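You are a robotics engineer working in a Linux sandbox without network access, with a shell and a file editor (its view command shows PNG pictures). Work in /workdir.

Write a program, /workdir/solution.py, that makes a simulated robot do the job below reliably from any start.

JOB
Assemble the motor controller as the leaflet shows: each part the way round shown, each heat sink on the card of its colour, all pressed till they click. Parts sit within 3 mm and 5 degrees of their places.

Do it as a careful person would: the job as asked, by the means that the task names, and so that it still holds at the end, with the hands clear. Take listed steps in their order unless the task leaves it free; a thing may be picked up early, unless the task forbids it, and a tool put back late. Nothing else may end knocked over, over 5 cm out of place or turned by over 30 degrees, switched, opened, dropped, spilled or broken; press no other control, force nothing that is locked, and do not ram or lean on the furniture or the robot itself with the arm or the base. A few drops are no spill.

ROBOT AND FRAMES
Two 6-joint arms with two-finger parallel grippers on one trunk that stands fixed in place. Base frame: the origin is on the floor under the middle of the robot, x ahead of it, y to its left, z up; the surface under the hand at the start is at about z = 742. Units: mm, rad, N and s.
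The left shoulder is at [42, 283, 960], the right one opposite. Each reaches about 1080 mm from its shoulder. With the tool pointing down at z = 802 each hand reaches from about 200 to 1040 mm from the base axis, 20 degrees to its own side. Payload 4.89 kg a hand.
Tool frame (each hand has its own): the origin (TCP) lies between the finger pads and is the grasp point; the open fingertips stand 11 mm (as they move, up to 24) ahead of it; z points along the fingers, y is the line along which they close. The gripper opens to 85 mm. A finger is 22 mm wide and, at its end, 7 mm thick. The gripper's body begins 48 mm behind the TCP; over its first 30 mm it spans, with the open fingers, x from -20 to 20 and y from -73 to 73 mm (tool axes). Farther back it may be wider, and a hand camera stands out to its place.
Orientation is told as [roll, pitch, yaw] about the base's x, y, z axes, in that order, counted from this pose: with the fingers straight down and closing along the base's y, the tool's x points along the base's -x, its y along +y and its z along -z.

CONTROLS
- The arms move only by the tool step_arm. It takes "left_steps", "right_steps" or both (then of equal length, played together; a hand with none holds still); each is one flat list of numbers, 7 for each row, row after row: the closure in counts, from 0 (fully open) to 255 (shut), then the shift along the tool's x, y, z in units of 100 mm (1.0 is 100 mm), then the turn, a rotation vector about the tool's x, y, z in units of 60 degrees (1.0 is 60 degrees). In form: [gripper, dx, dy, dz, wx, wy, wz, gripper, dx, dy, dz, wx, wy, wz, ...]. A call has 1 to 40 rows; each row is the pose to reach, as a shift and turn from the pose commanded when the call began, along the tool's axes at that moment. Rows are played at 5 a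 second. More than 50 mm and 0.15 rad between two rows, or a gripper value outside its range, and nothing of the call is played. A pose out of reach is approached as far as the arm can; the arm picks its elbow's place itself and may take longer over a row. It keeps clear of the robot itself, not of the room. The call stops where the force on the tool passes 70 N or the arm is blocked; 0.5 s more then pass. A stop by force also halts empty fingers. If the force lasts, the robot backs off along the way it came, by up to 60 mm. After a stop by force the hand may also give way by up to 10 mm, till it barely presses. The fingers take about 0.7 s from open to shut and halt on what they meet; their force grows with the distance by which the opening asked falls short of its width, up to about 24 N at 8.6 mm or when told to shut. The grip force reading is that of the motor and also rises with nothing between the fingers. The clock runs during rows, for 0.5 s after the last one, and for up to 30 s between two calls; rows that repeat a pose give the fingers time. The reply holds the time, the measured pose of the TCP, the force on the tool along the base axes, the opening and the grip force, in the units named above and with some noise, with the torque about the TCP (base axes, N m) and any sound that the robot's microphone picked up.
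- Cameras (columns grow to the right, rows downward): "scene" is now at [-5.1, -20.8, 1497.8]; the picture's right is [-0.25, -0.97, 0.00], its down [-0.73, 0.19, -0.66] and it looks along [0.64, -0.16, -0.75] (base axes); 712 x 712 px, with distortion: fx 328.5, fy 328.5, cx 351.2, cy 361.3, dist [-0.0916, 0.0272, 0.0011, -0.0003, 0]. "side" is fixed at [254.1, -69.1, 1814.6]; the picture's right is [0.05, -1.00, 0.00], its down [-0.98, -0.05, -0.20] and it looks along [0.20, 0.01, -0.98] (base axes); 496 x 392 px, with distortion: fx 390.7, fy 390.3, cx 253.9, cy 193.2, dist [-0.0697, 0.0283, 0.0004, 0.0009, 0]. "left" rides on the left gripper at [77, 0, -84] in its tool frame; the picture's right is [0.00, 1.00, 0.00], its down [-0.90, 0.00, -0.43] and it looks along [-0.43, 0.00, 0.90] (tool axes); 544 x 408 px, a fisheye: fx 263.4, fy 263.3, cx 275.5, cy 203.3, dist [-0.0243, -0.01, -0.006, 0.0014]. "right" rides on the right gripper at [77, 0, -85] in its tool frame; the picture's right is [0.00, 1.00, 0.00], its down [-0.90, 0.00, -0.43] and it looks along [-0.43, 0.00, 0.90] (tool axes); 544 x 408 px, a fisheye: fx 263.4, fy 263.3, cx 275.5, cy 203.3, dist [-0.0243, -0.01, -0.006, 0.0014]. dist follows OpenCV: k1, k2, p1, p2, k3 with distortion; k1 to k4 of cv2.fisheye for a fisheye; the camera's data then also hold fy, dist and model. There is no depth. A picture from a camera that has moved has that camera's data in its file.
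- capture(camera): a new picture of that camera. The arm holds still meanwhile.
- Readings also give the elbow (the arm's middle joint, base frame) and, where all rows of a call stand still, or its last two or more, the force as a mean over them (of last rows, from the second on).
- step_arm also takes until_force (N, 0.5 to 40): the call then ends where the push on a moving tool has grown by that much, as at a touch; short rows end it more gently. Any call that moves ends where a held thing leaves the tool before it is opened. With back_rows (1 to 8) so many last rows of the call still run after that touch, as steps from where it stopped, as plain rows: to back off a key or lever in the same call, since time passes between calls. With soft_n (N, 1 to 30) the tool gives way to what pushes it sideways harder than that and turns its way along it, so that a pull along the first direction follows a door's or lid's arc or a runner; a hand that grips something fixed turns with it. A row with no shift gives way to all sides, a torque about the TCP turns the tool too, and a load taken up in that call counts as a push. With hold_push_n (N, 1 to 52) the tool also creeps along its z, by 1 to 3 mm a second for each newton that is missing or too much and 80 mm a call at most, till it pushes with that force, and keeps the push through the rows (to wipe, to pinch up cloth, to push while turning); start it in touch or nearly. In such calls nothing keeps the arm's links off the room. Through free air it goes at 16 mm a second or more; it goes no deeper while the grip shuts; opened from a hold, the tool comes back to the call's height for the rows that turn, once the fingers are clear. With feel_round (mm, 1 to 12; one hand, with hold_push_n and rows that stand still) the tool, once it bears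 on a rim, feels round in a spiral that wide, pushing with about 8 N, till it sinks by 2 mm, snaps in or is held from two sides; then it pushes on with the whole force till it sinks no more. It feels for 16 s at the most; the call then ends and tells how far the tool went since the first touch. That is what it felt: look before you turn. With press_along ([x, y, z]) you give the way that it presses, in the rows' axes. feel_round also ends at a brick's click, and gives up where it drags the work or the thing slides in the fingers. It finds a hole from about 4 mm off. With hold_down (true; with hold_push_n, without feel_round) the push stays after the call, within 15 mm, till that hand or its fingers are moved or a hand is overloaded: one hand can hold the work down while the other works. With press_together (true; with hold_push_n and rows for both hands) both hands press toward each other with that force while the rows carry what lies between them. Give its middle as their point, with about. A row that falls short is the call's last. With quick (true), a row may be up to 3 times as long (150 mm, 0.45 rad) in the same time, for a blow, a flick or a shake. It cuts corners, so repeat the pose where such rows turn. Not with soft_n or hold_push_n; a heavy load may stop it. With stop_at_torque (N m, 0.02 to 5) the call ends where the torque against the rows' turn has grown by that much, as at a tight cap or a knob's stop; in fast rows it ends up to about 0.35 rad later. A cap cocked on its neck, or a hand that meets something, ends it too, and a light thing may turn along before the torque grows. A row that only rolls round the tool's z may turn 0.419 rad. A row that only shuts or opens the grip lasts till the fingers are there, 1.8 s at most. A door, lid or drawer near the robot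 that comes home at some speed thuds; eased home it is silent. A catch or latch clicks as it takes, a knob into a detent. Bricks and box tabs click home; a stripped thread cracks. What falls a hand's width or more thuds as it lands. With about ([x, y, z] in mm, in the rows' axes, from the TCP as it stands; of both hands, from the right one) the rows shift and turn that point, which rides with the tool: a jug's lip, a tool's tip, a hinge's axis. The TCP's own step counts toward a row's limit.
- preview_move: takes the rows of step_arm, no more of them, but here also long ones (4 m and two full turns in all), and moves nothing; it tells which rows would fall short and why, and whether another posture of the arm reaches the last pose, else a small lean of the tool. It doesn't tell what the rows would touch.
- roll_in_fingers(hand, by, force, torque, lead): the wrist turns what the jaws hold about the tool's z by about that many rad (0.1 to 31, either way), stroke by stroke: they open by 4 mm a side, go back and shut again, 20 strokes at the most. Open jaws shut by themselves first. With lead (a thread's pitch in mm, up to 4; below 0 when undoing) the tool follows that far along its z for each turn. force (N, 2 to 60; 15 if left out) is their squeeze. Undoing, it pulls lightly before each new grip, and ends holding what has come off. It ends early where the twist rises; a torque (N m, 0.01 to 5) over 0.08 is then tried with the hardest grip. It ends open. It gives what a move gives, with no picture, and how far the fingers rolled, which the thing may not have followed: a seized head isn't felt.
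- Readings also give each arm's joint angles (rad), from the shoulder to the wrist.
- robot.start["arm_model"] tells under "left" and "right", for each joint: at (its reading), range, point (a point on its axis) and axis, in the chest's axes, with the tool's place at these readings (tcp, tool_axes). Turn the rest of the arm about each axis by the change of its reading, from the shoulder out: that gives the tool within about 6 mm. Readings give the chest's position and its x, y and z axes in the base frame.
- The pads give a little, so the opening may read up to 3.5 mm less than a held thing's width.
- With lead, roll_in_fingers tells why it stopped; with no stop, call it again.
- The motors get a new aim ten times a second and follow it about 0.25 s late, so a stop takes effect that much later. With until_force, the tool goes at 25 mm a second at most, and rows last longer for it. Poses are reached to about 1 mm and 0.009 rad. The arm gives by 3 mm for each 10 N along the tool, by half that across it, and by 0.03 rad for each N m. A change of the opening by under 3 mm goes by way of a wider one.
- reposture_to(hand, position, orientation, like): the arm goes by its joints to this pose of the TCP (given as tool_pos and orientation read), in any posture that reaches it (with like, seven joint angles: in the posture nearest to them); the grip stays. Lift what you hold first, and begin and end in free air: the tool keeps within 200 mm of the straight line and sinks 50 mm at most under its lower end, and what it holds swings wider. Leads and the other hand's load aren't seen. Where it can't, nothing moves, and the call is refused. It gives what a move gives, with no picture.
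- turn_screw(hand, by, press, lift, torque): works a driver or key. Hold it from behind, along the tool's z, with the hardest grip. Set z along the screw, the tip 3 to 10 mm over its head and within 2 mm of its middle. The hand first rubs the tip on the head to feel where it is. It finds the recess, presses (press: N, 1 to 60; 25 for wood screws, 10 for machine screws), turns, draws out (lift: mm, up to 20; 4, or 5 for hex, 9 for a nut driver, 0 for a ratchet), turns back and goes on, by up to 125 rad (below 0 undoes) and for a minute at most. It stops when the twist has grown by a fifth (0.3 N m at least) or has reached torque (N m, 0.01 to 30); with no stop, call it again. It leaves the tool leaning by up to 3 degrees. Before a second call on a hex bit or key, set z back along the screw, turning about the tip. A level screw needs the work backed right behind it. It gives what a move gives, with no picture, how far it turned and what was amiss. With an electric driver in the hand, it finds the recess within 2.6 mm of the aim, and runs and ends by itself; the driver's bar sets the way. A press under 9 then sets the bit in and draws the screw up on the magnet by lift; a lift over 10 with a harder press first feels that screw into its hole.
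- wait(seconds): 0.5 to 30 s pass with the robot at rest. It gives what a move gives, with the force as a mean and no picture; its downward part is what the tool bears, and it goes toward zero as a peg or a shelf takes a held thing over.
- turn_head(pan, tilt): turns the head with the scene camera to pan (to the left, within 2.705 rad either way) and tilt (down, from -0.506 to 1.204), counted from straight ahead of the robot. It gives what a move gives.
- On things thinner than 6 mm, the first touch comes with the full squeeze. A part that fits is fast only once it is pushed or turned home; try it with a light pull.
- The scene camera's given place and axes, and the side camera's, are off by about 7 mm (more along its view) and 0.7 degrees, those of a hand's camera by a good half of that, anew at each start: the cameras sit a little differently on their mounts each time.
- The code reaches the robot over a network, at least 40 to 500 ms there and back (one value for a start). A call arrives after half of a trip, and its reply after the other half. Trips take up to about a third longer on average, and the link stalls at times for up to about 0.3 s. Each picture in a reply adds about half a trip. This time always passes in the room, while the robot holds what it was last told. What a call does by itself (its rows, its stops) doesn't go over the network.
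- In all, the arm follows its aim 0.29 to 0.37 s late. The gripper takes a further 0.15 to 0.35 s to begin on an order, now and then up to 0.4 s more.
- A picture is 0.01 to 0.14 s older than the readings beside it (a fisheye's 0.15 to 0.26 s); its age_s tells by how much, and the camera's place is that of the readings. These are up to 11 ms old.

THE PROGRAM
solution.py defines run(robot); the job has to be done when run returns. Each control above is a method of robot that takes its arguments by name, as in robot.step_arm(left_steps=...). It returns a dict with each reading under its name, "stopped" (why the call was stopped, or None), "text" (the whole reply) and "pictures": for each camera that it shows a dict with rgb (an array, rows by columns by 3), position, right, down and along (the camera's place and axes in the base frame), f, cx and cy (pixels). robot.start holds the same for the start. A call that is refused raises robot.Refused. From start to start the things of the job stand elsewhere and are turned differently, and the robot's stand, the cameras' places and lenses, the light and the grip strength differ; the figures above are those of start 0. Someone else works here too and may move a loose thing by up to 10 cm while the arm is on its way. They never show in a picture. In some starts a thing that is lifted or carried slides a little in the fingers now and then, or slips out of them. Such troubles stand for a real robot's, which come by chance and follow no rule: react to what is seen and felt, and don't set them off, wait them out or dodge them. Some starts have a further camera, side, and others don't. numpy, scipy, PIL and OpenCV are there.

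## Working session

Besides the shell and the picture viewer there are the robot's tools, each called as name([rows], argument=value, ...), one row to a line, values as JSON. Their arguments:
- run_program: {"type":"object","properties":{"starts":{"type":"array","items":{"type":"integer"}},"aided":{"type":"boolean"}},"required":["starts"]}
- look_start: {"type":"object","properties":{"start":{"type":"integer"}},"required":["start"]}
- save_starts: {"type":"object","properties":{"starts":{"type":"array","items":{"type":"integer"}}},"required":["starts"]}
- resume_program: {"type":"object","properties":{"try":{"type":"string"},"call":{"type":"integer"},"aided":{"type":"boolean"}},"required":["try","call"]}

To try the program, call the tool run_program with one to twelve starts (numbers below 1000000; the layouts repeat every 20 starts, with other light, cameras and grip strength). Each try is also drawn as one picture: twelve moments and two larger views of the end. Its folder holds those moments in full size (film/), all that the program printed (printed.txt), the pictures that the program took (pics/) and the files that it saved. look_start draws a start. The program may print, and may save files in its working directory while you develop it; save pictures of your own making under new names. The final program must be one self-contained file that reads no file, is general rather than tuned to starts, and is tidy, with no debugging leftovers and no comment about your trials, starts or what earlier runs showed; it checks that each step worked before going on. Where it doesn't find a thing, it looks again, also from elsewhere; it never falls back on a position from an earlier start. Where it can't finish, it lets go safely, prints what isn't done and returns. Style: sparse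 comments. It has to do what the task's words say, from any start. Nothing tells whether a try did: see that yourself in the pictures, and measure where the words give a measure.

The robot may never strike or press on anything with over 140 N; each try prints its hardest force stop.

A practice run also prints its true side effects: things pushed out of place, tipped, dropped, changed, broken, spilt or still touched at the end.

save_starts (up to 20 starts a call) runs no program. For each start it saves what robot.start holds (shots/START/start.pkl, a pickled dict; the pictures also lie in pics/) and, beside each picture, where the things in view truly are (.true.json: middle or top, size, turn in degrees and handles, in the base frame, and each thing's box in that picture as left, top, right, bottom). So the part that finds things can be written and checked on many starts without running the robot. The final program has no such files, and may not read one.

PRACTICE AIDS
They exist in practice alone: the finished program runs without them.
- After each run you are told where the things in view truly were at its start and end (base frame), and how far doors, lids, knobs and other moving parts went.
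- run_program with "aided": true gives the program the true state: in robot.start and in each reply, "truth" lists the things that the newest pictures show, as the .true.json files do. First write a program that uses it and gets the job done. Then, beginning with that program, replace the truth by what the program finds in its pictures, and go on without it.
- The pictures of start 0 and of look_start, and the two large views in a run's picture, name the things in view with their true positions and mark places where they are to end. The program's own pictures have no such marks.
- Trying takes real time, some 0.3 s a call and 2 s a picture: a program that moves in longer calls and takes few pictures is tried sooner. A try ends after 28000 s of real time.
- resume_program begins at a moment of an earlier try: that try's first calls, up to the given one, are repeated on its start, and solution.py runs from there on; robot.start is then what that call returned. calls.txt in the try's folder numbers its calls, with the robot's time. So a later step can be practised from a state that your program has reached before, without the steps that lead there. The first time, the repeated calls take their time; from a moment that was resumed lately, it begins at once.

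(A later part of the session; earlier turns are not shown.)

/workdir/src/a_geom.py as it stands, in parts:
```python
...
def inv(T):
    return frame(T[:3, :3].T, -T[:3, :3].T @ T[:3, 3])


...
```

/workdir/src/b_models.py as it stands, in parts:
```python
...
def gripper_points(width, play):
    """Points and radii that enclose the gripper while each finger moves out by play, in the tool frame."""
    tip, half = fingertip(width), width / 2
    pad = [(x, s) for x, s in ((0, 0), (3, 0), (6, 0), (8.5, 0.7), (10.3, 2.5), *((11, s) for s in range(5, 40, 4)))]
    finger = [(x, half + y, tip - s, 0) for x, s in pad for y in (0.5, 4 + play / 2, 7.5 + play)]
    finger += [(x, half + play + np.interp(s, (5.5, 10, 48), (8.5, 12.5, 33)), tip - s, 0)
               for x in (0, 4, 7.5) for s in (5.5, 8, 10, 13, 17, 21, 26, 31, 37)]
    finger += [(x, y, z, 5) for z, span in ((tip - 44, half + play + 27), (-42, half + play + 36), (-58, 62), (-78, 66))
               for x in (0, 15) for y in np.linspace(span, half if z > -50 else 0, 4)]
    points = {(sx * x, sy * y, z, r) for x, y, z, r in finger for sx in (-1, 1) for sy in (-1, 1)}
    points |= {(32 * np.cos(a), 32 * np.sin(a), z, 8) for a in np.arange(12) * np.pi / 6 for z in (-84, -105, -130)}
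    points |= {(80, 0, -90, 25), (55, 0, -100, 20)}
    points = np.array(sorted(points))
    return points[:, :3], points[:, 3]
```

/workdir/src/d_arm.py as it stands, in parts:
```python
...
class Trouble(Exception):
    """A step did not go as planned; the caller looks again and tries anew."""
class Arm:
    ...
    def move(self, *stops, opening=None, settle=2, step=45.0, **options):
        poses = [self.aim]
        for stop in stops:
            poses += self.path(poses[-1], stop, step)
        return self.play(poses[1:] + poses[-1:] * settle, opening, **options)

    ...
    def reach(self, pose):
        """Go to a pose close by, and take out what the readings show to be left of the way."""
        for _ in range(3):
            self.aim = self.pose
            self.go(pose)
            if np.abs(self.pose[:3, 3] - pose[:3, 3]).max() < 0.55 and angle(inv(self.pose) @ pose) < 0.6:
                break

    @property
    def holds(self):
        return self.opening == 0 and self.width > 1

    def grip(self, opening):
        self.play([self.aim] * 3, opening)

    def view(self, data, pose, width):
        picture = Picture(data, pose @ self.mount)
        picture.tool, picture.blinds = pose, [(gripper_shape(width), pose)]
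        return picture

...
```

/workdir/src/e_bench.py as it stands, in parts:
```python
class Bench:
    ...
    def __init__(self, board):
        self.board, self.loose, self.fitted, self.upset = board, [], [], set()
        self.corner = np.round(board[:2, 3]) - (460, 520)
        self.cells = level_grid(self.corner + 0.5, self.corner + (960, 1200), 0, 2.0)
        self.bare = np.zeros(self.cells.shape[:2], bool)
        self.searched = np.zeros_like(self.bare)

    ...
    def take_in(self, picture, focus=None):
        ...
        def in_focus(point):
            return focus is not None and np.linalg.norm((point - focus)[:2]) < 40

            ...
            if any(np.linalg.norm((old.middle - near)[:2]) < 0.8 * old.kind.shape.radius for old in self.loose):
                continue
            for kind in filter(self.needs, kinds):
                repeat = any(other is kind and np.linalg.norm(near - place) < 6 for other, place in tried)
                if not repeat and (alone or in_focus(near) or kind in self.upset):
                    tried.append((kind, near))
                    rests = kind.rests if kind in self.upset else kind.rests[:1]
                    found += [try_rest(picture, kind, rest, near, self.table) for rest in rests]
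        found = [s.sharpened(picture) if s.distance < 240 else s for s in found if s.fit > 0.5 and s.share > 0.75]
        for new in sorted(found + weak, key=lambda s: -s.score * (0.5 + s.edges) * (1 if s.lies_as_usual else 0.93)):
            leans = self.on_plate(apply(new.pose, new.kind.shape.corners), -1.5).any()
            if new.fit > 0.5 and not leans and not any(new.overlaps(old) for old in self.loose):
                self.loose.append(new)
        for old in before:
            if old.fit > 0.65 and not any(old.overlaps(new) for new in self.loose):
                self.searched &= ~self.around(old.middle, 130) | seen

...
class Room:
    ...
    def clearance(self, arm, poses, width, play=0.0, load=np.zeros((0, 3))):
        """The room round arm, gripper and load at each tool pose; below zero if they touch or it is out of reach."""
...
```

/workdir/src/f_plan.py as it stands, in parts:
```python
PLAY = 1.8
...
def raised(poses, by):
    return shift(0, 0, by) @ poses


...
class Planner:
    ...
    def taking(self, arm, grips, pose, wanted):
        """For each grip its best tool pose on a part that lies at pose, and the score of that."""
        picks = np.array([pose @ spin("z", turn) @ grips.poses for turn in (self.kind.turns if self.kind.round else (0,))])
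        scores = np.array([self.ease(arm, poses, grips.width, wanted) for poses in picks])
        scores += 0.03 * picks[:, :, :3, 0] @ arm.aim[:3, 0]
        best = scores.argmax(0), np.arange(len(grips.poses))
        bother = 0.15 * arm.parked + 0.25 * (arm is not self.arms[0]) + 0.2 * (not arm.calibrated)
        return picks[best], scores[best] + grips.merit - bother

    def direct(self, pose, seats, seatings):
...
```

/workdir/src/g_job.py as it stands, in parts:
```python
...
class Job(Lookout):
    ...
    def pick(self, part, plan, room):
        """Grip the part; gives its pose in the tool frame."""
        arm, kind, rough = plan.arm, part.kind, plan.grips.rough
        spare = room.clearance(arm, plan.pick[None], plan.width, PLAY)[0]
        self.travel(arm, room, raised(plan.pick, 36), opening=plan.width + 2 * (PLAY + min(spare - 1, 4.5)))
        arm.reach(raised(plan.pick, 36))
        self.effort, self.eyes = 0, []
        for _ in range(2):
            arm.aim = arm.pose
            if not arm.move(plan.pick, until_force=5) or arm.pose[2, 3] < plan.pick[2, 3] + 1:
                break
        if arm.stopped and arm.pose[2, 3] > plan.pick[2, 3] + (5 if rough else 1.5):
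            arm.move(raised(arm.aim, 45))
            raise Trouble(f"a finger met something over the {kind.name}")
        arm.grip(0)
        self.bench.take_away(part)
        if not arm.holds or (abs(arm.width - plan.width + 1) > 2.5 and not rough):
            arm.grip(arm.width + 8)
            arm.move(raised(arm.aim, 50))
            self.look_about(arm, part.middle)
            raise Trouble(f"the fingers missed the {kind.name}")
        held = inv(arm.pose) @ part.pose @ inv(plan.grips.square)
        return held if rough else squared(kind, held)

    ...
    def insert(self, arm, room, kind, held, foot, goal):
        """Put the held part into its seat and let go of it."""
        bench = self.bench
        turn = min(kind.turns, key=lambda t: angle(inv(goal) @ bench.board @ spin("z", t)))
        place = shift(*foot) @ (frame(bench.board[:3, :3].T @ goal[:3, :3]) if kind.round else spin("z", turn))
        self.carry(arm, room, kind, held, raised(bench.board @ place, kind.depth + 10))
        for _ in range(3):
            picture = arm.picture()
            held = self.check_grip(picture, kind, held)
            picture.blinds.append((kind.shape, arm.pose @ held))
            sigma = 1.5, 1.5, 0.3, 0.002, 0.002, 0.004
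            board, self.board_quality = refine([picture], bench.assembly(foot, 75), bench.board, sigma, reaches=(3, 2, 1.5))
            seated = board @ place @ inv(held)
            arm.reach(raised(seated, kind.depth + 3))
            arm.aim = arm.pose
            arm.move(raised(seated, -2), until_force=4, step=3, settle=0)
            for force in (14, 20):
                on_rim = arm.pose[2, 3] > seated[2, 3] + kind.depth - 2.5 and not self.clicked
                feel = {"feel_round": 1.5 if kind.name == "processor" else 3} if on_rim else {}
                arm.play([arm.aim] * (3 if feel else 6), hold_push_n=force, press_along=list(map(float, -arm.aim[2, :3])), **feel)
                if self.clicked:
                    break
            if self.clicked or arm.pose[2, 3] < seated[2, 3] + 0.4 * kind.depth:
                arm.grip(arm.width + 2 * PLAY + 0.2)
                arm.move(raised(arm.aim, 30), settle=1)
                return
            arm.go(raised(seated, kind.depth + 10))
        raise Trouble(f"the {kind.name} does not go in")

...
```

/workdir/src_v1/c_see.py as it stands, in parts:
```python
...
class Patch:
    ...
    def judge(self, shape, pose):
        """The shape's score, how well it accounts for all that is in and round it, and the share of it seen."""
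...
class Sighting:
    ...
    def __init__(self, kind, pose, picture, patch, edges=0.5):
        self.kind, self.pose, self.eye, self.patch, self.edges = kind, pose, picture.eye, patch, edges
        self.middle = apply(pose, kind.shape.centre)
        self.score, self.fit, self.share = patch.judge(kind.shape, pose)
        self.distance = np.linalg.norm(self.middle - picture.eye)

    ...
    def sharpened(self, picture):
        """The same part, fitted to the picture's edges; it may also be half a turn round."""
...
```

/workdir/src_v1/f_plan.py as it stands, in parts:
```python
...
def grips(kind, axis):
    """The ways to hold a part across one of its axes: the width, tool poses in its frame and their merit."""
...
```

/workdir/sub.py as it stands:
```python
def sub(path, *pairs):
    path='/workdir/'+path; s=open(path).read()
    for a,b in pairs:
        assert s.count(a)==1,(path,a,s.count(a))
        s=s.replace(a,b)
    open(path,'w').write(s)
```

View /workdir/v.png

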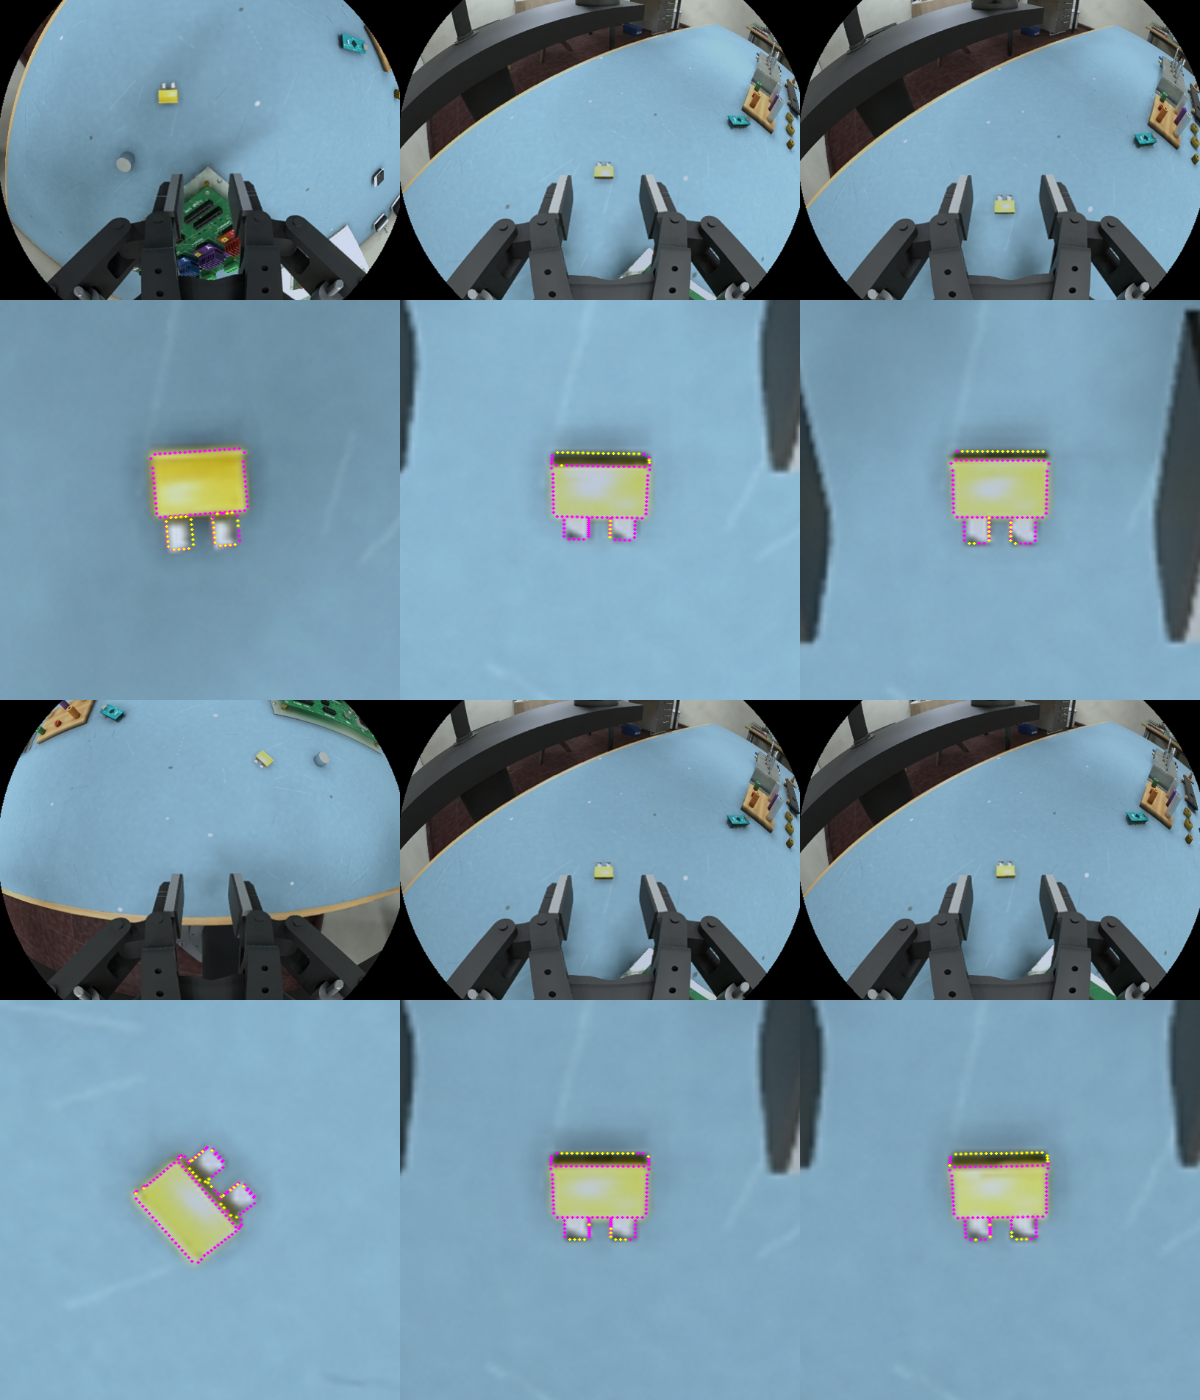

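```bash
cd /workdir; cat > ed.py <<'E'
from sub import sub
sub('src/b_models.py',
("""    points |= {(32 * np.cos(a), 32 * np.sin(a), z, 8) for a in np.arange(12) * np.pi / 6 for z in (-84, -105, -130)}
""","""    points |= {(46 * np.cos(a), 46 * np.sin(a), z, 8) for a in np.arange(18) * np.pi / 9 for z in (-87, -105, -130)}
"""))
sub('src/c_see.py',
("""        self.score, self.fit, self.share = patch.judge(kind.shape, pose)
""","""        self.score, fit, self.share = patch.judge(kind.shape, pose)
        self.fit = min(fit + max(edges - 0.7, 0), 1)  # glare spoils the colours but not the edges
"""))
sub('src/e_bench.py',
("""        found = [s.sharpened(picture) if s.distance < 240 else s for s in found if s.fit > 0.5 and s.share > 0.75]
""","""        found = [s.sharpened(picture) if s.distance < 240 else s for s in found
                 if s.fit > (0.25 if in_focus(s.middle) else 0.5) and s.share > 0.75]
"""),
("""        self.board, self.loose, self.fitted, self.upset = board, [], [], set()
""","""        self.board, self.loose, self.fitted, self.upset, self.failed_picks = board, [], [], set(), []
"""))
sub('src/f_plan.py',
("""        scores += 0.03 * picks[:, :, :3, 0] @ arm.aim[:3, 0]
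""","""        scores += 0.03 * picks[:, :, :3, 0] @ arm.aim[:3, 0]
        for failed in self.bench.failed_picks:
            alike = (picks[..., :3, :3] * failed[:3, :3]).sum((2, 3)) > 2.85
            scores -= 0.6 * (alike & (np.linalg.norm(picks[..., :3, 3] - failed[:3, 3], axis=2) < 15))
"""))
sub('src/d_arm.py',
("""                break

    @property
    def holds""","""                return
        if np.abs(self.pose[:3, 3] - pose[:3, 3]).max() > 2.5:
            raise Trouble("the arm falls short")

    @property
    def holds"""))
sub('src/g_job.py',
("""        spare = room.clearance(arm, plan.pick[None], plan.width, PLAY)[0]
""","""        spare = room.clearance(arm, plan.pick[None], plan.width, PLAY)[0]
        self.bench.failed_picks.append(plan.pick)
"""),
("""        if arm.stopped and arm.pose[2, 3] > plan.pick[2, 3] + (5 if rough else 1.5):
            arm.move(raised(arm.aim, 45))
            raise Trouble(f"a finger met something over the {kind.name}")
""","""        if arm.pose[2, 3] > plan.pick[2, 3] + (5 if rough else 1.5 if arm.stopped else 2.5):
            arm.move(raised(arm.aim, 45))
            raise Trouble(f"the hand was held up over the {kind.name}")
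"""),
("""        held = inv(arm.pose) @ part.pose @ inv(plan.grips.square)
""","""        self.bench.failed_picks.pop()
        held = inv(arm.pose) @ part.pose @ inv(plan.grips.square)
"""),
("""        arm.move(raised(arm.aim, 30), settle=1)
        if not self.clicked:
            raise""","""        latched_again = "snap" in " ".join(self.sounds) and abs(arm.pose[2, 3] - pose[2, 3]) < 1.9
        arm.move(raised(arm.aim, 30), settle=1)
        if not self.clicked and not latched_again:
            raise"""))
E
python ed.py; sh mk.sh; python t16.py 2>&1 | tail -20
```

```text
013_start2 relay [(array([ 896.46, -399.45,  756.48]), array([0., 0., 1.]), -55, np.float64(0.88))]
    right direct sc 2.08 w 22 lean 0/0 tip [ 0.  0. 11.] 0.9 209
    right table [495.5 -49.5] sc 3.15 w 24 lean 0/0 tip [0.   0.   3.05] 0 2.4 209
013_start2 red fuse [(array([ 884.74, -474.01,  744.5 ]), array([0.  , 1.  , 0.05]), -55, np.float64(0.94))]
    right table [495.5  -40.01] sc 1.44 w 26 lean 16/16 tip [ 5.51  1.55 11.29] 7.2 227
    right table [495.5  -40.01] sc 1.44 w 26 lean 16/16 tip [ 5.51  1.55 11.29] 18 0.9 250
013_start3 green terminal [(array([ 835.95, -424.77,  752.64]), array([0., 0., 1.]), 15, np.float64(0.71))]
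    right direct sc 1.56 w 22 lean 8/8 tip [-0.   -3.37 11.92] 0.8 276
    right table [395.5 -49.5] sc 2.22 w 29 lean 23/23 tip [-0.54 -2.64 12.21] 18 2.3 276
013_start3 red fuse [(array([ 749.68, -267.65,  744.16]), array([0.  , 1.  , 0.05]), 0, np.float64(0.95))]
    right table [466.01  60.5 ] sc 1.90 w 18 lean 2/2 tip [-0.   -1.   12.61] 5.3 278
    right table [395.5  -40.01] sc 2.55 w 21 lean 3/3 tip [-0.  -1.   9.5] 0 0.8 278
013_start15 red fuse [(array([ 709.44, -335.85,  744.09]), array([0.  , 1.  , 0.06]), 179, np.float64(0.81))]
    right table [556.01  10.5 ] sc 0.71 w 18 lean 33/33 tip [ 0.    2.73 13.43] 3.5 278
    right table [495.5  -40.01] sc 2.02 w 21 lean 12/12 tip [0.   0.4  0.29] 0 0.7 278
013_start4 red heat sink [(array([494.8 ,  13.74, 757.29]), array([ 1., -0.,  0.]), 95, np.float64(0.94)), (array([ 805.23, -329.23,  750.29]), array([ 0.,  0., -1.]), -180, np.float64(0.62))]
    right table [495.5 -49.5] sc 2.72 w 20 lean 52/38 tip [-5.42  0.    7.36] 1.6 278
    right table [503.5 -49.5] sc 2.85 w 22 lean 0/0 tip [-12.  -0.   8.] 0 4.8 278
```

run_program(starts=[4,6,9,11,12,14,15,16], aided=true)

```text
start 4: the program ran to its end; ended at 1004 s after 443 calls; force stops 0; side effects: none; picture: runs/018_start4/film.png
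truly, at the start (base frame, mm): red driver card middle [634.0, 11.0, 750.0], turned -123.0 degrees; red heat sink middle [426.0, 117.0, 750.0], turned 114.0 degrees; purple driver card middle [808.0, 68.0, 750.0], turned 95.0 degrees; purple heat sink middle [658.0, 137.0, 750.0], turned -43.0 degrees; blue driver card middle [818.0, -73.0, 750.0], turned -155.0 degrees; blue heat sink middle [423.0, -61.0, 750.0], turned 7.0 degrees; green terminal block middle [466.0, -348.0, 752.0], turned 11.0 degrees; green terminal block middle [549.0, -276.0, 752.0], turned 137.0 degrees; green terminal block middle [811.0, -474.0, 752.0], turned -100.0 degrees; orange terminal block middle [658.0, -339.0, 752.0], turned 151.0 degrees; black relay middle [454.0, -112.0, 756.0], turned -168.0 degrees; black relay middle [599.0, -360.0, 756.0], turned 71.0 degrees; black relay middle [612.0, -443.0, 756.0], turned 131.0 degrees; red blade fuse middle [822.0, -136.0, 744.0], turned -76.0 degrees; yellow blade fuse middle [662.0, -506.0, 744.0], turned 38.0 degrees; processor module middle [591.0, 215.0, 749.0], turned -129.0 degrees
truly, at the end (base frame, mm): red driver card middle [677.0, -60.0, 773.0], turned -90.0 degrees; red heat sink middle [677.0, -60.0, 784.0], turned 90.0 degrees; purple driver card middle [677.0, -108.0, 773.0], turned -90.0 degrees; purple heat sink middle [677.0, -108.0, 784.0], turned -90.0 degrees; blue driver card middle [677.0, -156.0, 772.0], turned -90.0 degrees; blue heat sink middle [677.0, -156.0, 784.0], turned 90.0 degrees; green terminal block middle [723.0, -108.0, 775.0], turned 90.0 degrees; green terminal block middle [723.0, -60.0, 775.0], turned 90.0 degrees; green terminal block middle [723.0, -156.0, 775.0], turned -90.0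 degrees; orange terminal block middle [723.0, -226.0, 775.0], turned -90.0 degrees; black relay middle [685.0, -204.0, 779.0], turned -90.0 degrees; black relay middle [613.0, -204.0, 779.0], turned -90.0 degrees; black relay middle [649.0, -204.0, 779.0], turned -90.0 degrees; red blade fuse middle [685.0, -248.0, 775.0], turned 90.0 degrees; yellow blade fuse middle [653.0, -248.0, 775.0], turned 90.0 degrees; processor module middle [615.0, -61.0, 775.0], turned -89.0 degrees
TROUBLE the fingers missed the green terminal

start 6: the program ran to its end; ended at 986 s after 465 calls; force stops 0; side effects: none; picture: runs/018_start6/film.png
truly, at the start (base frame, mm): red driver card middle [720.0, -85.0, 750.0], turned -129.0 degrees; red heat sink middle [802.0, 93.0, 750.0], turned -18.0 degrees; purple driver card middle [496.0, 69.0, 750.0], turned 130.0 degrees; purple heat sink middle [641.0, 123.0, 750.0], turned -154.0 degrees; blue driver card middle [634.0, 53.0, 750.0], turned 68.0 degrees; blue heat sink middle [394.0, -156.0, 750.0], turned 121.0 degrees; green terminal block middle [684.0, -237.0, 752.0], turned -31.0 degrees; green terminal block middle [365.0, -332.0, 752.0], turned 138.0 degrees; green terminal block middle [693.0, -286.0, 752.0], turned -126.0 degrees; orange terminal block middle [557.0, -538.0, 752.0], turned 117.0 degrees; black relay middle [511.0, -481.0, 756.0], turned -107.0 degrees; black relay middle [444.0, -321.0, 756.0], turned 52.0 degrees; black relay middle [738.0, -265.0, 756.0], turned 39.0 degrees; red blade fuse middle [700.0, -506.0, 744.0], turned -48.0 degrees; yellow blade fuse middle [743.0, -201.0, 744.0], turned 29.0 degrees; processor module middle [511.0, -321.0, 749.0], turned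 -93.0 degrees
truly, at the end (base frame, mm): red driver card middle [577.0, -59.0, 772.0], turned -90.0 degrees; red heat sink middle [577.0, -59.0, 784.0], turned -90.0 degrees; purple driver card middle [577.0, -108.0, 773.0], turned -90.0 degrees; purple heat sink middle [577.0, -108.0, 784.0], turned -90.0 degrees; blue driver card middle [577.0, -156.0, 772.0], turned -90.0 degrees; blue heat sink middle [577.0, -156.0, 784.0], turned 91.0 degrees; green terminal block middle [623.0, -60.0, 775.0], turned -90.0 degrees; green terminal block middle [623.0, -156.0, 775.0], turned 90.0 degrees; green terminal block middle [623.0, -108.0, 775.0], turned -90.0 degrees; orange terminal block middle [623.0, -226.0, 775.0], turned -90.0 degrees; black relay middle [513.0, -204.0, 779.0], turned -90.0 degrees; black relay middle [549.0, -204.0, 779.0], turned -90.0 degrees; black relay middle [585.0, -204.0, 779.0], turned -90.0 degrees; red blade fuse middle [585.0, -248.0, 776.0], turned 90.0 degrees; yellow blade fuse middle [553.0, -248.0, 775.0], turned 90.0 degrees; processor module middle [515.0, -61.0, 774.0], turned -90.0 degrees

start 9: the program ran to its end; ended at 843 s after 400 calls; force stops 0; side effects: none; picture: runs/018_start9/film.png
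truly, at the start (base frame, mm): red driver card middle [613.0, 54.0, 750.0], turned 31.0 degrees; red heat sink middle [547.0, 52.0, 750.0], turned -84.0 degrees; purple driver card middle [810.0, -9.0, 750.0], turned 10.0 degrees; purple heat sink middle [498.0, -228.0, 750.0], turned 97.0 degrees; blue driver card middle [589.0, 144.0, 750.0], turned -56.0 degrees; blue heat sink middle [708.0, 212.0, 750.0], turned 62.0 degrees; green terminal block middle [493.0, -131.0, 752.0], turned -18.0 degrees; green terminal block middle [831.0, -287.0, 752.0], turned -113.0 degrees; green terminal block middle [561.0, -336.0, 752.0], turned -176.0 degrees; orange terminal block middle [468.0, -289.0, 752.0], turned -126.0 degrees; black relay middle [798.0, -182.0, 756.0], turned 1.0 degrees; black relay middle [619.0, -474.0, 756.0], turned -145.0 degrees; black relay middle [783.0, -222.0, 756.0], turned 162.0 degrees; red blade fuse middle [782.0, -280.0, 744.0], turned 105.0 degrees; yellow blade fuse middle [709.0, -353.0, 744.0], turned 72.0 degrees; processor module middle [762.0, 156.0, 749.0], turned -161.0 degrees
truly, at the end (base frame, mm): red driver card middle [677.0, -60.0, 772.0], turned -90.0 degrees; red heat sink middle [677.0, -60.0, 784.0], turned -90.0 degrees; purple driver card middle [677.0, -108.0, 772.0], turned -90.0 degrees; purple heat sink middle [677.0, -108.0, 784.0], turned 90.0 degrees; blue driver card middle [677.0, -156.0, 772.0], turned -90.0 degrees; blue heat sink middle [677.0, -156.0, 784.0], turned 90.0 degrees; green terminal block middle [723.0, -60.0, 775.0], turned -91.0 degrees; green terminal block middle [723.0, -156.0, 775.0], turned -90.0 degrees; green terminal block middle [723.0, -108.0, 775.0], turned -90.0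 degrees; orange terminal block middle [723.0, -226.0, 775.0], turned 90.0 degrees; black relay middle [685.0, -203.0, 779.0], turned -90.0 degrees; black relay middle [649.0, -204.0, 779.0], turned -90.0 degrees; black relay middle [613.0, -204.0, 779.0], turned -90.0 degrees; red blade fuse middle [685.0, -248.0, 776.0], turned 90.0 degrees; yellow blade fuse middle [653.0, -248.0, 775.0], turned 90.0 degrees; processor module middle [615.0, -61.0, 774.0], turned -89.0 degrees

start 11: the program ran to its end; ended at 938 s after 456 calls; force stops 0; side effects: none; picture: runs/018_start11/film.png
truly, at the start (base frame, mm): red driver card middle [583.0, 56.0, 750.0], turned -1.0 degrees; red heat sink middle [715.0, 197.0, 750.0], turned -130.0 degrees; purple driver card middle [650.0, 47.0, 750.0], turned 119.0 degrees; purple heat sink middle [442.0, -50.0, 750.0], turned -118.0 degrees; blue driver card middle [347.0, -134.0, 750.0], turned -171.0 degrees; blue heat sink middle [736.0, -76.0, 750.0], turned 18.0 degrees; green terminal block middle [450.0, -152.0, 752.0], turned -76.0 degrees; green terminal block middle [617.0, -303.0, 752.0], turned -110.0 degrees; green terminal block middle [560.0, -497.0, 752.0], turned 87.0 degrees; orange terminal block middle [409.0, -236.0, 752.0], turned -179.0 degrees; black relay middle [452.0, -278.0, 756.0], turned -153.0 degrees; black relay middle [675.0, -178.0, 756.0], turned -114.0 degrees; black relay middle [666.0, -469.0, 756.0], turned 91.0 degrees; red blade fuse middle [394.0, -179.0, 744.0], turned 5.0 degrees; yellow blade fuse middle [643.0, -359.0, 744.0], turned 141.0 degrees; processor module middle [596.0, 203.0, 749.0], turned 179.0 degrees
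truly, at the end (base frame, mm): red driver card middle [577.0, -60.0, 772.0], turned -90.0 degrees; red heat sink middle [577.0, -60.0, 784.0], turned -90.0 degrees; purple driver card middle [577.0, -108.0, 772.0], turned -90.0 degrees; purple heat sink middle [577.0, -108.0, 784.0], turned -90.0 degrees; blue driver card middle [577.0, -156.0, 772.0], turned -90.0 degrees; blue heat sink middle [577.0, -156.0, 784.0], turned 90.0 degrees; green terminal block middle [623.0, -156.0, 775.0], turned -90.0 degrees; green terminal block middle [623.0, -60.0, 775.0], turned -90.0 degrees; green terminal block middle [623.0, -108.0, 775.0], turned 90.0 degrees; orange terminal block middle [623.0, -226.0, 775.0], turned -90.0 degrees; black relay middle [585.0, -204.0, 779.0], turned -90.0 degrees; black relay middle [549.0, -204.0, 779.0], turned -90.0 degrees; black relay middle [514.0, -204.0, 779.0], turned -90.0 degrees; red blade fuse middle [585.0, -247.0, 776.0], turned 90.0 degrees; yellow blade fuse middle [553.0, -247.0, 776.0], turned 90.0 degrees; processor module middle [515.0, -61.0, 775.0], turned -90.0 degrees

start 12: the program ran to its end; ended at 844 s after 394 calls; force stops 0; side effects: none; picture: runs/018_start12/film.png
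truly, at the start (base frame, mm): red driver card middle [757.0, -111.0, 750.0], turned 127.0 degrees; red heat sink middle [686.0, 30.0, 750.0], turned 146.0 degrees; purple driver card middle [672.0, 146.0, 750.0], turned -104.0 degrees; purple heat sink middle [463.0, -127.0, 750.0], turned 0.0 degrees; blue driver card middle [491.0, 70.0, 750.0], turned -21.0 degrees; blue heat sink middle [565.0, 44.0, 750.0], turned 10.0 degrees; green terminal block middle [586.0, -400.0, 752.0], turned -48.0 degrees; green terminal block middle [546.0, -447.0, 752.0], turned -60.0 degrees; green terminal block middle [558.0, -298.0, 752.0], turned 53.0 degrees; orange terminal block middle [613.0, -340.0, 752.0], turned 132.0 degrees; black relay middle [695.0, -403.0, 756.0], turned 164.0 degrees; black relay middle [651.0, -356.0, 756.0], turned 94.0 degrees; black relay middle [440.0, -310.0, 756.0], turned 74.0 degrees; red blade fuse middle [516.0, -190.0, 744.0], turned -110.0 degrees; yellow blade fuse middle [777.0, -214.0, 744.0], turned 44.0 degrees; processor module middle [724.0, -270.0, 749.0], turned -143.0 degrees
truly, at the end (base frame, mm): red driver card middle [627.0, -60.0, 772.0], turned -90.0 degrees; red heat sink middle [627.0, -60.0, 784.0], turned 90.0 degrees; purple driver card middle [627.0, -108.0, 772.0], turned -90.0 degrees; purple heat sink middle [627.0, -107.0, 784.0], turned -90.0 degrees; blue driver card middle [627.0, -156.0, 772.0], turned -90.0 degrees; blue heat sink middle [627.0, -156.0, 784.0], turned 90.0 degrees; green terminal block middle [673.0, -108.0, 775.0], turned -90.0 degrees; green terminal block middle [673.0, -156.0, 775.0], turned -90.0 degrees; green terminal block middle [673.0, -60.0, 775.0], turned 90.0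 degrees; orange terminal block middle [673.0, -226.0, 775.0], turned 90.0 degrees; black relay middle [600.0, -204.0, 779.0], turned -90.0 degrees; black relay middle [563.0, -204.0, 779.0], turned -90.0 degrees; black relay middle [635.0, -204.0, 779.0], turned -90.0 degrees; red blade fuse middle [635.0, -248.0, 776.0], turned 90.0 degrees; yellow blade fuse middle [603.0, -248.0, 775.0], turned 90.0 degrees; processor module middle [565.0, -61.0, 775.0], turned -90.0 degrees

start 14: the program ran to its end; ended at 806 s after 386 calls; force stops 0; side effects: none; picture: runs/018_start14/film.png
truly, at the start (base frame, mm): red driver card middle [614.0, 30.0, 750.0], turned -168.0 degrees; red heat sink middle [657.0, 118.0, 750.0], turned 46.0 degrees; purple driver card middle [468.0, -197.0, 750.0], turned 169.0 degrees; purple heat sink middle [505.0, 110.0, 750.0], turned 30.0 degrees; blue driver card middle [729.0, -15.0, 750.0], turned 25.0 degrees; blue heat sink middle [713.0, 157.0, 750.0], turned -127.0 degrees; green terminal block middle [528.0, -137.0, 752.0], turned -113.0 degrees; green terminal block middle [735.0, -551.0, 752.0], turned 36.0 degrees; green terminal block middle [758.0, -462.0, 752.0], turned 148.0 degrees; orange terminal block middle [571.0, -379.0, 752.0], turned -145.0 degrees; black relay middle [594.0, -455.0, 756.0], turned -114.0 degrees; black relay middle [636.0, -560.0, 756.0], turned 170.0 degrees; black relay middle [645.0, -376.0, 756.0], turned -79.0 degrees; red blade fuse middle [500.0, -341.0, 744.0], turned 152.0 degrees; yellow blade fuse middle [500.0, -261.0, 744.0], turned -128.0 degrees; processor module middle [728.0, 86.0, 749.0], turned -168.0 degrees
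truly, at the end (base frame, mm): red driver card middle [677.0, -110.0, 772.0], turned -90.0 degrees; red heat sink middle [677.0, -110.0, 784.0], turned 90.0 degrees; purple driver card middle [677.0, -158.0, 772.0], turned -90.0 degrees; purple heat sink middle [677.0, -158.0, 784.0], turned 90.0 degrees; blue driver card middle [677.0, -206.0, 772.0], turned -90.0 degrees; blue heat sink middle [677.0, -206.0, 784.0], turned -90.0 degrees; green terminal block middle [723.0, -158.0, 775.0], turned -90.0 degrees; green terminal block middle [723.0, -110.0, 775.0], turned 90.0 degrees; green terminal block middle [723.0, -206.0, 775.0], turned 90.0 degrees; orange terminal block middle [723.0, -276.0, 775.0], turned -90.0 degrees; black relay middle [685.0, -254.0, 779.0], turned -90.0 degrees; black relay middle [649.0, -254.0, 779.0], turned -90.0 degrees; black relay middle [613.0, -254.0, 779.0], turned -90.0 degrees; red blade fuse middle [685.0, -298.0, 776.0], turned 90.0 degrees; yellow blade fuse middle [653.0, -298.0, 775.0], turned 90.0 degrees; processor module middle [615.0, -111.0, 774.0], turned -90.0 degrees
TROUBLE the fingers missed the purple heat sink

start 15: the program ran to its end; ended at 2211 s after 603 calls; force stops 0; side effects: none; picture: runs/018_start15/film.png
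truly, at the start (base frame, mm): red driver card middle [803.0, 137.0, 750.0], turned 112.0 degrees; red heat sink middle [446.0, -142.0, 750.0], turned 5.0 degrees; purple driver card middle [679.0, 6.0, 750.0], turned 146.0 degrees; purple heat sink middle [575.0, -4.0, 750.0], turned 67.0 degrees; blue driver card middle [547.0, 79.0, 750.0], turned -152.0 degrees; blue heat sink middle [734.0, 82.0, 750.0], turned 63.0 degrees; green terminal block middle [614.0, -381.0, 752.0], turned 57.0 degrees; green terminal block middle [652.0, -447.0, 752.0], turned -6.0 degrees; green terminal block middle [537.0, -161.0, 752.0], turned 40.0 degrees; orange terminal block middle [713.0, -447.0, 752.0], turned -95.0 degrees; black relay middle [571.0, -110.0, 756.0], turned -163.0 degrees; black relay middle [834.0, -180.0, 756.0], turned 4.0 degrees; black relay middle [639.0, -545.0, 756.0], turned 25.0 degrees; red blade fuse middle [710.0, -332.0, 748.0], turned -2.0 degrees; yellow blade fuse middle [802.0, -512.0, 744.0], turned -143.0 degrees; processor module middle [898.0, 67.0, 749.0], turned -134.0 degrees
truly, at the end (base frame, mm): red driver card middle [677.0, -110.0, 772.0], turned -90.0 degrees; red heat sink middle [677.0, -110.0, 784.0], turned 90.0 degrees; purple driver card middle [677.0, -158.0, 772.0], turned -90.0 degrees; purple heat sink middle [677.0, -158.0, 784.0], turned 90.0 degrees; blue driver card middle [677.0, -206.0, 772.0], turned -90.0 degrees; blue heat sink middle [677.0, -206.0, 784.0], turned 91.0 degrees; green terminal block middle [723.0, -110.0, 775.0], turned 90.0 degrees; green terminal block middle [723.0, -158.0, 775.0], turned 90.0 degrees; green terminal block middle [723.0, -206.0, 775.0], turned 90.0 degrees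; orange terminal block middle [723.0, -276.0, 775.0], turned -90.0 degrees; black relay middle [571.0, -110.0, 756.0], turned -163.0 degrees; black relay middle [649.0, -254.0, 780.0], turned -90.0 degrees; black relay middle [685.0, -254.0, 779.0], turned -91.0 degrees; red blade fuse middle [710.0, -332.0, 748.0], turned -2.0 degrees; yellow blade fuse middle [802.0, -512.0, 744.0], turned -143.0 degrees; processor module middle [898.0, 67.0, 749.0], turned -134.0 degrees
TROUBLE the relay is not where it was seen
TROUBLE the relay is not where it was seen
TROUBLE the relay is not where it was seen
TROUBLE the relay is not where it was seen
TROUBLE the relay is not where it was seen
TROUBLE the relay is not where it was seen
TROUBLE the relay is not where it was seen
TROUBLE no relay is in sight
TROUBLE no relay is in sight
TROUBLE no relay is in sight
TROUBLE no relay is in sight
TROUBLE no relay is in sight
TROUBLE no relay is in sight
TROUBLE no relay is in sight
Stopped: no relay is in sight. Not fitted: relay, red fuse, yellow fuse, display, processor, knob, knob.

start 16: the program ran to its end; ended at 2303 s after 753 calls; force stops 0; side effects: none; picture: runs/018_start16/film.png
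truly, at the start (base frame, mm): red driver card middle [710.0, -88.0, 750.0], turned -166.0 degrees; red heat sink middle [768.0, -75.0, 750.0], turned 131.0 degrees; purple driver card middle [805.0, 117.0, 750.0], turned -99.0 degrees; purple heat sink middle [477.0, -67.0, 750.0], turned 104.0 degrees; blue driver card middle [403.0, -119.0, 750.0], turned -72.0 degrees; blue heat sink middle [523.0, -3.0, 750.0], turned -106.0 degrees; green terminal block middle [488.0, -273.0, 752.0], turned -20.0 degrees; green terminal block middle [764.0, -218.0, 752.0], turned 132.0 degrees; green terminal block middle [443.0, -440.0, 752.0], turned -158.0 degrees; orange terminal block middle [684.0, -375.0, 752.0], turned 77.0 degrees; black relay middle [693.0, -446.0, 756.0], turned 124.0 degrees; black relay middle [704.0, -582.0, 756.0], turned -79.0 degrees; black relay middle [485.0, -128.0, 756.0], turned -162.0 degrees; red blade fuse middle [756.0, -552.0, 744.0], turned 130.0 degrees; yellow blade fuse middle [793.0, -185.0, 744.0], turned -161.0 degrees; processor module middle [653.0, 2.0, 749.0], turned -1.0 degrees
truly, at the end (base frame, mm): red driver card middle [627.0, -110.0, 773.0], turned -91.0 degrees; red heat sink middle [627.0, -109.0, 784.0], turned 90.0 degrees; purple driver card middle [627.0, -158.0, 772.0], turned -90.0 degrees; purple heat sink middle [627.0, -158.0, 784.0], turned 90.0 degrees; blue driver card middle [627.0, -206.0, 773.0], turned -89.0 degrees; blue heat sink middle [627.0, -206.0, 784.0], turned -90.0 degrees; green terminal block middle [673.0, -206.0, 775.0], turned -90.0 degrees; green terminal block middle [673.0, -110.0, 775.0], turned 90.0 degrees; green terminal block middle [673.0, -158.0, 775.0], turned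 -90.0 degrees; orange terminal block middle [673.0, -276.0, 775.0], turned 90.0 degrees; black relay middle [599.0, -254.0, 779.0], turned -91.0 degrees; black relay middle [635.0, -253.0, 779.0], turned -90.0 degrees; black relay middle [563.0, -254.0, 779.0], turned -90.0 degrees; red blade fuse middle [635.0, -297.0, 775.0], turned 90.0 degrees; yellow blade fuse middle [603.0, -298.0, 776.0], turned 90.0 degrees; processor module middle [565.0, -111.0, 775.0], turned -89.0 degrees
TROUBLE the hand was held up over the red card
TROUBLE the red card is not where it was seen
TROUBLE the red card is not where it was seen
TROUBLE the red card is not where it was seen
```

```bash
cd /workdir; grep "loose" runs/018_start15/trace.txt | cut -c1-900; awk '/===== relay \(54, -52/,0' runs/018_start15/trace.txt | grep -v "pic .* search\|reach" | head -50 | cut -c1-170; echo; grep "=====\|TROUBLE\|suspects\|stray\|clear_away\|end" runs/018_start16/trace.txt | cut -c1-200 | head -60
```

```text
 271 #73 loose [('orange terminal', 712, -445, 0.93), ('green terminal', 615, -380, 0.9), ('green terminal', 653, -446, 0.84), ('knob', 835, 5, 0.83), ('knob', 672, -397, 0.87), ('red heat sink', 449, -141, 0.93), ('purple heat sink', 575, -5, 0.91), ('relay', 834, -179, 0.9), ('green terminal', 536, -160, 0.74), ('purple card', 679, 5, 0.86), ('blue heat sink', 732, 79, 0.9), ('red card', 803, 136, 0.95), ('blue card', 546, 79, 0.85), ('yellow fuse', 719, 232, 0.8), ('processor', 897, 67, 0.85), ('knob', 780, 250, 0.53), ('yellow fuse', 802, -512, 0.95), ('relay', 639, -545, 1.0), ('relay', 573, -111, 0.73), ('red card', 813, -384, 0.59), ('knob', 879, -404, 0.59), ('display', 497, -13, 0.92), ('relay', 666, -18, 0.58), ('red fuse', 711, -340, 0.83)]
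 733 #292 ===== relay (54, -52, 1) cpu 209 336
 733 #292 plan [ 573.5 -111.6  756. ] fit 0.73 e 0.50 d 277 up 1.00 yaw 90 right direct sc 1.98 w 22 lean 0/0 tip [ 0.  0. 11.]
 739 #294 pic 58 approach right  
 739 #294 plan [ 575.3 -112.3  756. ] fit 0.59 e 0.38 d 201 up 1.00 yaw 90 right direct sc 1.99 w 22 lean 0/0 tip [-0. -0. 11.]
 744 #296 pic 59 approach right  
 744 #296 plan [ 575.3 -112.5  756. ] fit 0.64 e 0.37 d 187 up 1.00 yaw 91 right direct sc 1.89 w 22 lean 0/0 tip [-0. -0. 11.]
 758 #299 pic 60 look_about right  
 758 #299 >> TROUBLE the relay is not where it was seen
 948 #364 pic 89 suspects right  
 959 #366 pic 90 suspects right  
 970 #368 pic 91 suspects right  
 970 #368 suspects relay [array([ 685.5, -131.5,  770. ]), array([ 693.5, -183.5,  782. ])]
 980 #370 pic 92 examine right  
 983 #372 pic 93 examine right  
 988 #374 pic 94 examine right  
 994 #376 pic 95 examine right  
 994 #376 stray [ 671.5 -129.5  790. ] [ 680.4 -128.8  779.5] [0.1 0.1 1. ] fit -0.73
1003 #378 pic 96 examine right  
1006 #380 pic 97 examine right  
1018 #383 pic 98 examine right  
1026 #385 pic 99 examine right  
1026 #385 stray [ 689.5 -177.5  772. ] [ 685.4 -173.8  766.3] [-0.1  0.   1. ] fit -0.58
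1043 #391 plan [ 569.3 -112.2  756. ] fit 0.91 e 0.50 d 351 up 1.00 yaw -155 right direct sc 1.80 w 16 lean 0/0 tip [ 0.  0. 12.]
1050 #393 pic 103 approach right  
1050 #393 >> TROUBLE the relay is not where it was seen
1245 #455 plan [ 566.6 -110.5  756. ] fit 0.72 e 0.50 d 282 up 1.00 yaw -125 right direct sc 1.78 w 22 lean 0/0 tip [ 0.  0. 11.]
1255 #458 pic 132 approach right  
1255 #458 plan [ 569.6 -111.5  756. ] fit 0.65 e 0.25 d 203 up 1.00 yaw -128 right direct sc 1.54 w 22 lean 8/7 tip [ 0.  -0.4 21. ]
1267 #460 pic 133 approach right  
1267 #460 >> TROUBLE the relay is not where it was seen
1314 #467 plan [715.2 285.6 750. ] fit 0.65 e 0.50 d 326 up 0.00 yaw 50 left table [ 465.5 -109.5] sc 2.14 w 22 lean 30/60 tip [-0.  -3.5 16. ]
1350 #470 pic 137 approach left  
1350 #470 plan [784.2 253.8 750. ] fit 0.70 e 0.15 d 150 up 0.00 yaw 35 left table [395.5 -49.5] sc 2.22 w 22 lean 30/60 tip [-0.  -3.5 16. ]
1358 #472 pic 138 approach left  
1358 #472 >> TROUBLE the relay is not where it was seen
1502 #496 clear_away right sc 2.53 w 24 lean 0 tilt 0 at [ 549.1 -102.8  768.9] to [ 465.5 -123.5] up [ 0. -1.  0.]
1502 #496 plan [ 555.  -103.8  750. ] fit 0.79 e 0.50 d 400 up 0.00 yaw -100 right table [ 465.5 -123.5] sc 2.53 w 24 lean 0/0 tip [0.  5.  8.1]
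1527 #498 pic 150 approach right  
1527 #498 >> TROUBLE the relay is not where it was seen
1573 #502 clear_away right sc 2.06 w 36 lean 0 tilt 18 at [ 570.9 -114.1  772.9] to [ 465.5 -123.5] up [ 0. -1.  0.]
1573 #502 plan [ 570.9 -114.1  750. ] fit 0.81 e 0.50 d 338 up 0.00 yaw 15 right table [ 465.5 -123.5] sc 2.06 w 36 lean 0/0 tip [-0.   0.  14.1]
1590 #504 pic 153 look_about right  
1590 #504 >> TROUBLE the relay is not where it was seen
1632 #510 plan [ 570.2 -110.7  756. ] fit 0.94 e 0.50 d 320 up 1.00 yaw -160 right direct sc 1.90 w 16 lean 0/0 tip [ 0.  0. 12.]
1666 #512 pic 157 approach right  
1666 #512 >> TROUBLE the relay is not where it was seen
1802 #529 pic 165 suspects right  
1802 #529 suspects relay [array([ 685.5, -183.5,  782. ]), array([561.5, -91.5, 747. ]), array([ 585.5, -119.5,  782. ])]
1817 #531 pic 166 examine right  
1821 #533 pic 167 examine right  

 304 #84 ===== green terminal (-90, 58, 1) cpu 171 314
 346 #101 ===== green terminal (-42, 58, 1) cpu 180 317
 380 #121 ===== green terminal (6, 58, 1) cpu 184 317
 413 #140 ===== orange terminal (76, 58, 1) cpu 188 317
 446 #161 ===== red card (-90, 12, 0.5) cpu 191 317
 664 #227 pic 75 suspects right  
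 677 #229 pic 76 suspects right  
 694 #231 pic 77 suspects right  
 694 #231 suspects red card [array([715.5, -91.5, 746.8]), array([ 715.5, -115.5,  781.8]), array([699.5, -67.5, 781.8])]
 722 #239 stray [715.5 -93.5 750.8] [710.3 -87.8 750.4] [0. 0. 1.] fit 0.28
 746 #247 stray [713.5 -93.5 747.8] [710.  -87.5 749.8] [0. 0. 1.] fit 0.29
 766 #255 stray [713.5 -91.5 753.8] [710.  -88.1 750.4] [ 0. -0.  1.] fit 0.34
 766 #255 clear_away right sc 2.10 w 46 lean 3 tilt 0 at [710.9 -88.1 769.9] to [435.5  20.5] up [0. 0. 1.]
 786 #262 >> TROUBLE the hand was held up over the red card
1077 #321 clear_away right sc 1.65 w 54 lean 4 tilt 18 at [ 758.3 -391.6  767.6] to [435.5  21.1] up [ 0.   0.1 -1. ]
1093 #324 >> TROUBLE the red card is not where it was seen
1118 #330 >> TROUBLE the red card is not where it was seen
1227 #347 clear_away right sc 2.42 w 18 lean 22 tilt 0 at [714.9 -94.3 776.1] to [435.5  13.1] up [ 0.  -0.9  0.4]
1246 #349 >> TROUBLE the red card is not where it was seen
1566 #411 pic 159 suspects right  
1585 #413 pic 160 suspects right  
1603 #415 pic 161 suspects right  
1603 #415 suspects red card [array([711.5, -91.5, 756.8]), array([695.5, -63.5, 781.8]), array([ 719.5, -119.5,  781.8])]
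1626 #423 stray [713.5 -93.5 750.8] [710.4 -87.9 749.7] [0. 0. 1.] fit 0.30
1626 #423 clear_away right sc 1.76 w 54 lean 3 tilt 18 at [711.2 -87.5 768.6] to [435.5  20.5] up [0. 0. 1.]
1734 #456 ===== purple card (-42, 12, 0.5) cpu 998 450
1781 #477 ===== blue card (6, 12, 0.5) cpu 1007 453
1817 #494 ===== red heat sink (-90, 12, 10.5) cpu 1014 453
1849 #513 ===== purple heat sink (-42, 12, 10.5) cpu 1018 453
1893 #538 ===== blue heat sink (6, 12, 10.5) cpu 1023 460
1926 #557 ===== relay (54, 20, 1) cpu 1026 461
1965 #578 ===== relay (54, -16, 1) cpu 1031 465
2001 #595 ===== relay (54, -52, 1) cpu 1036 467
2035 #615 ===== red fuse (98, 20, 2.6) cpu 1041 467
2117 #654 ===== yellow fuse (98, -12, 2.6) cpu 1059 484
2157 #673 ===== display (-34, -49, 0.5) cpu 1065 486
2191 #691 ===== processor (-88, -49, 2.5) cpu 1068 486
2234 #712 ===== knob (12, -50, 7) cpu 1071 486
2267 #732 ===== knob (98, -48, 7) cpu 1074 486
2302 #753 end cpu 1078
```

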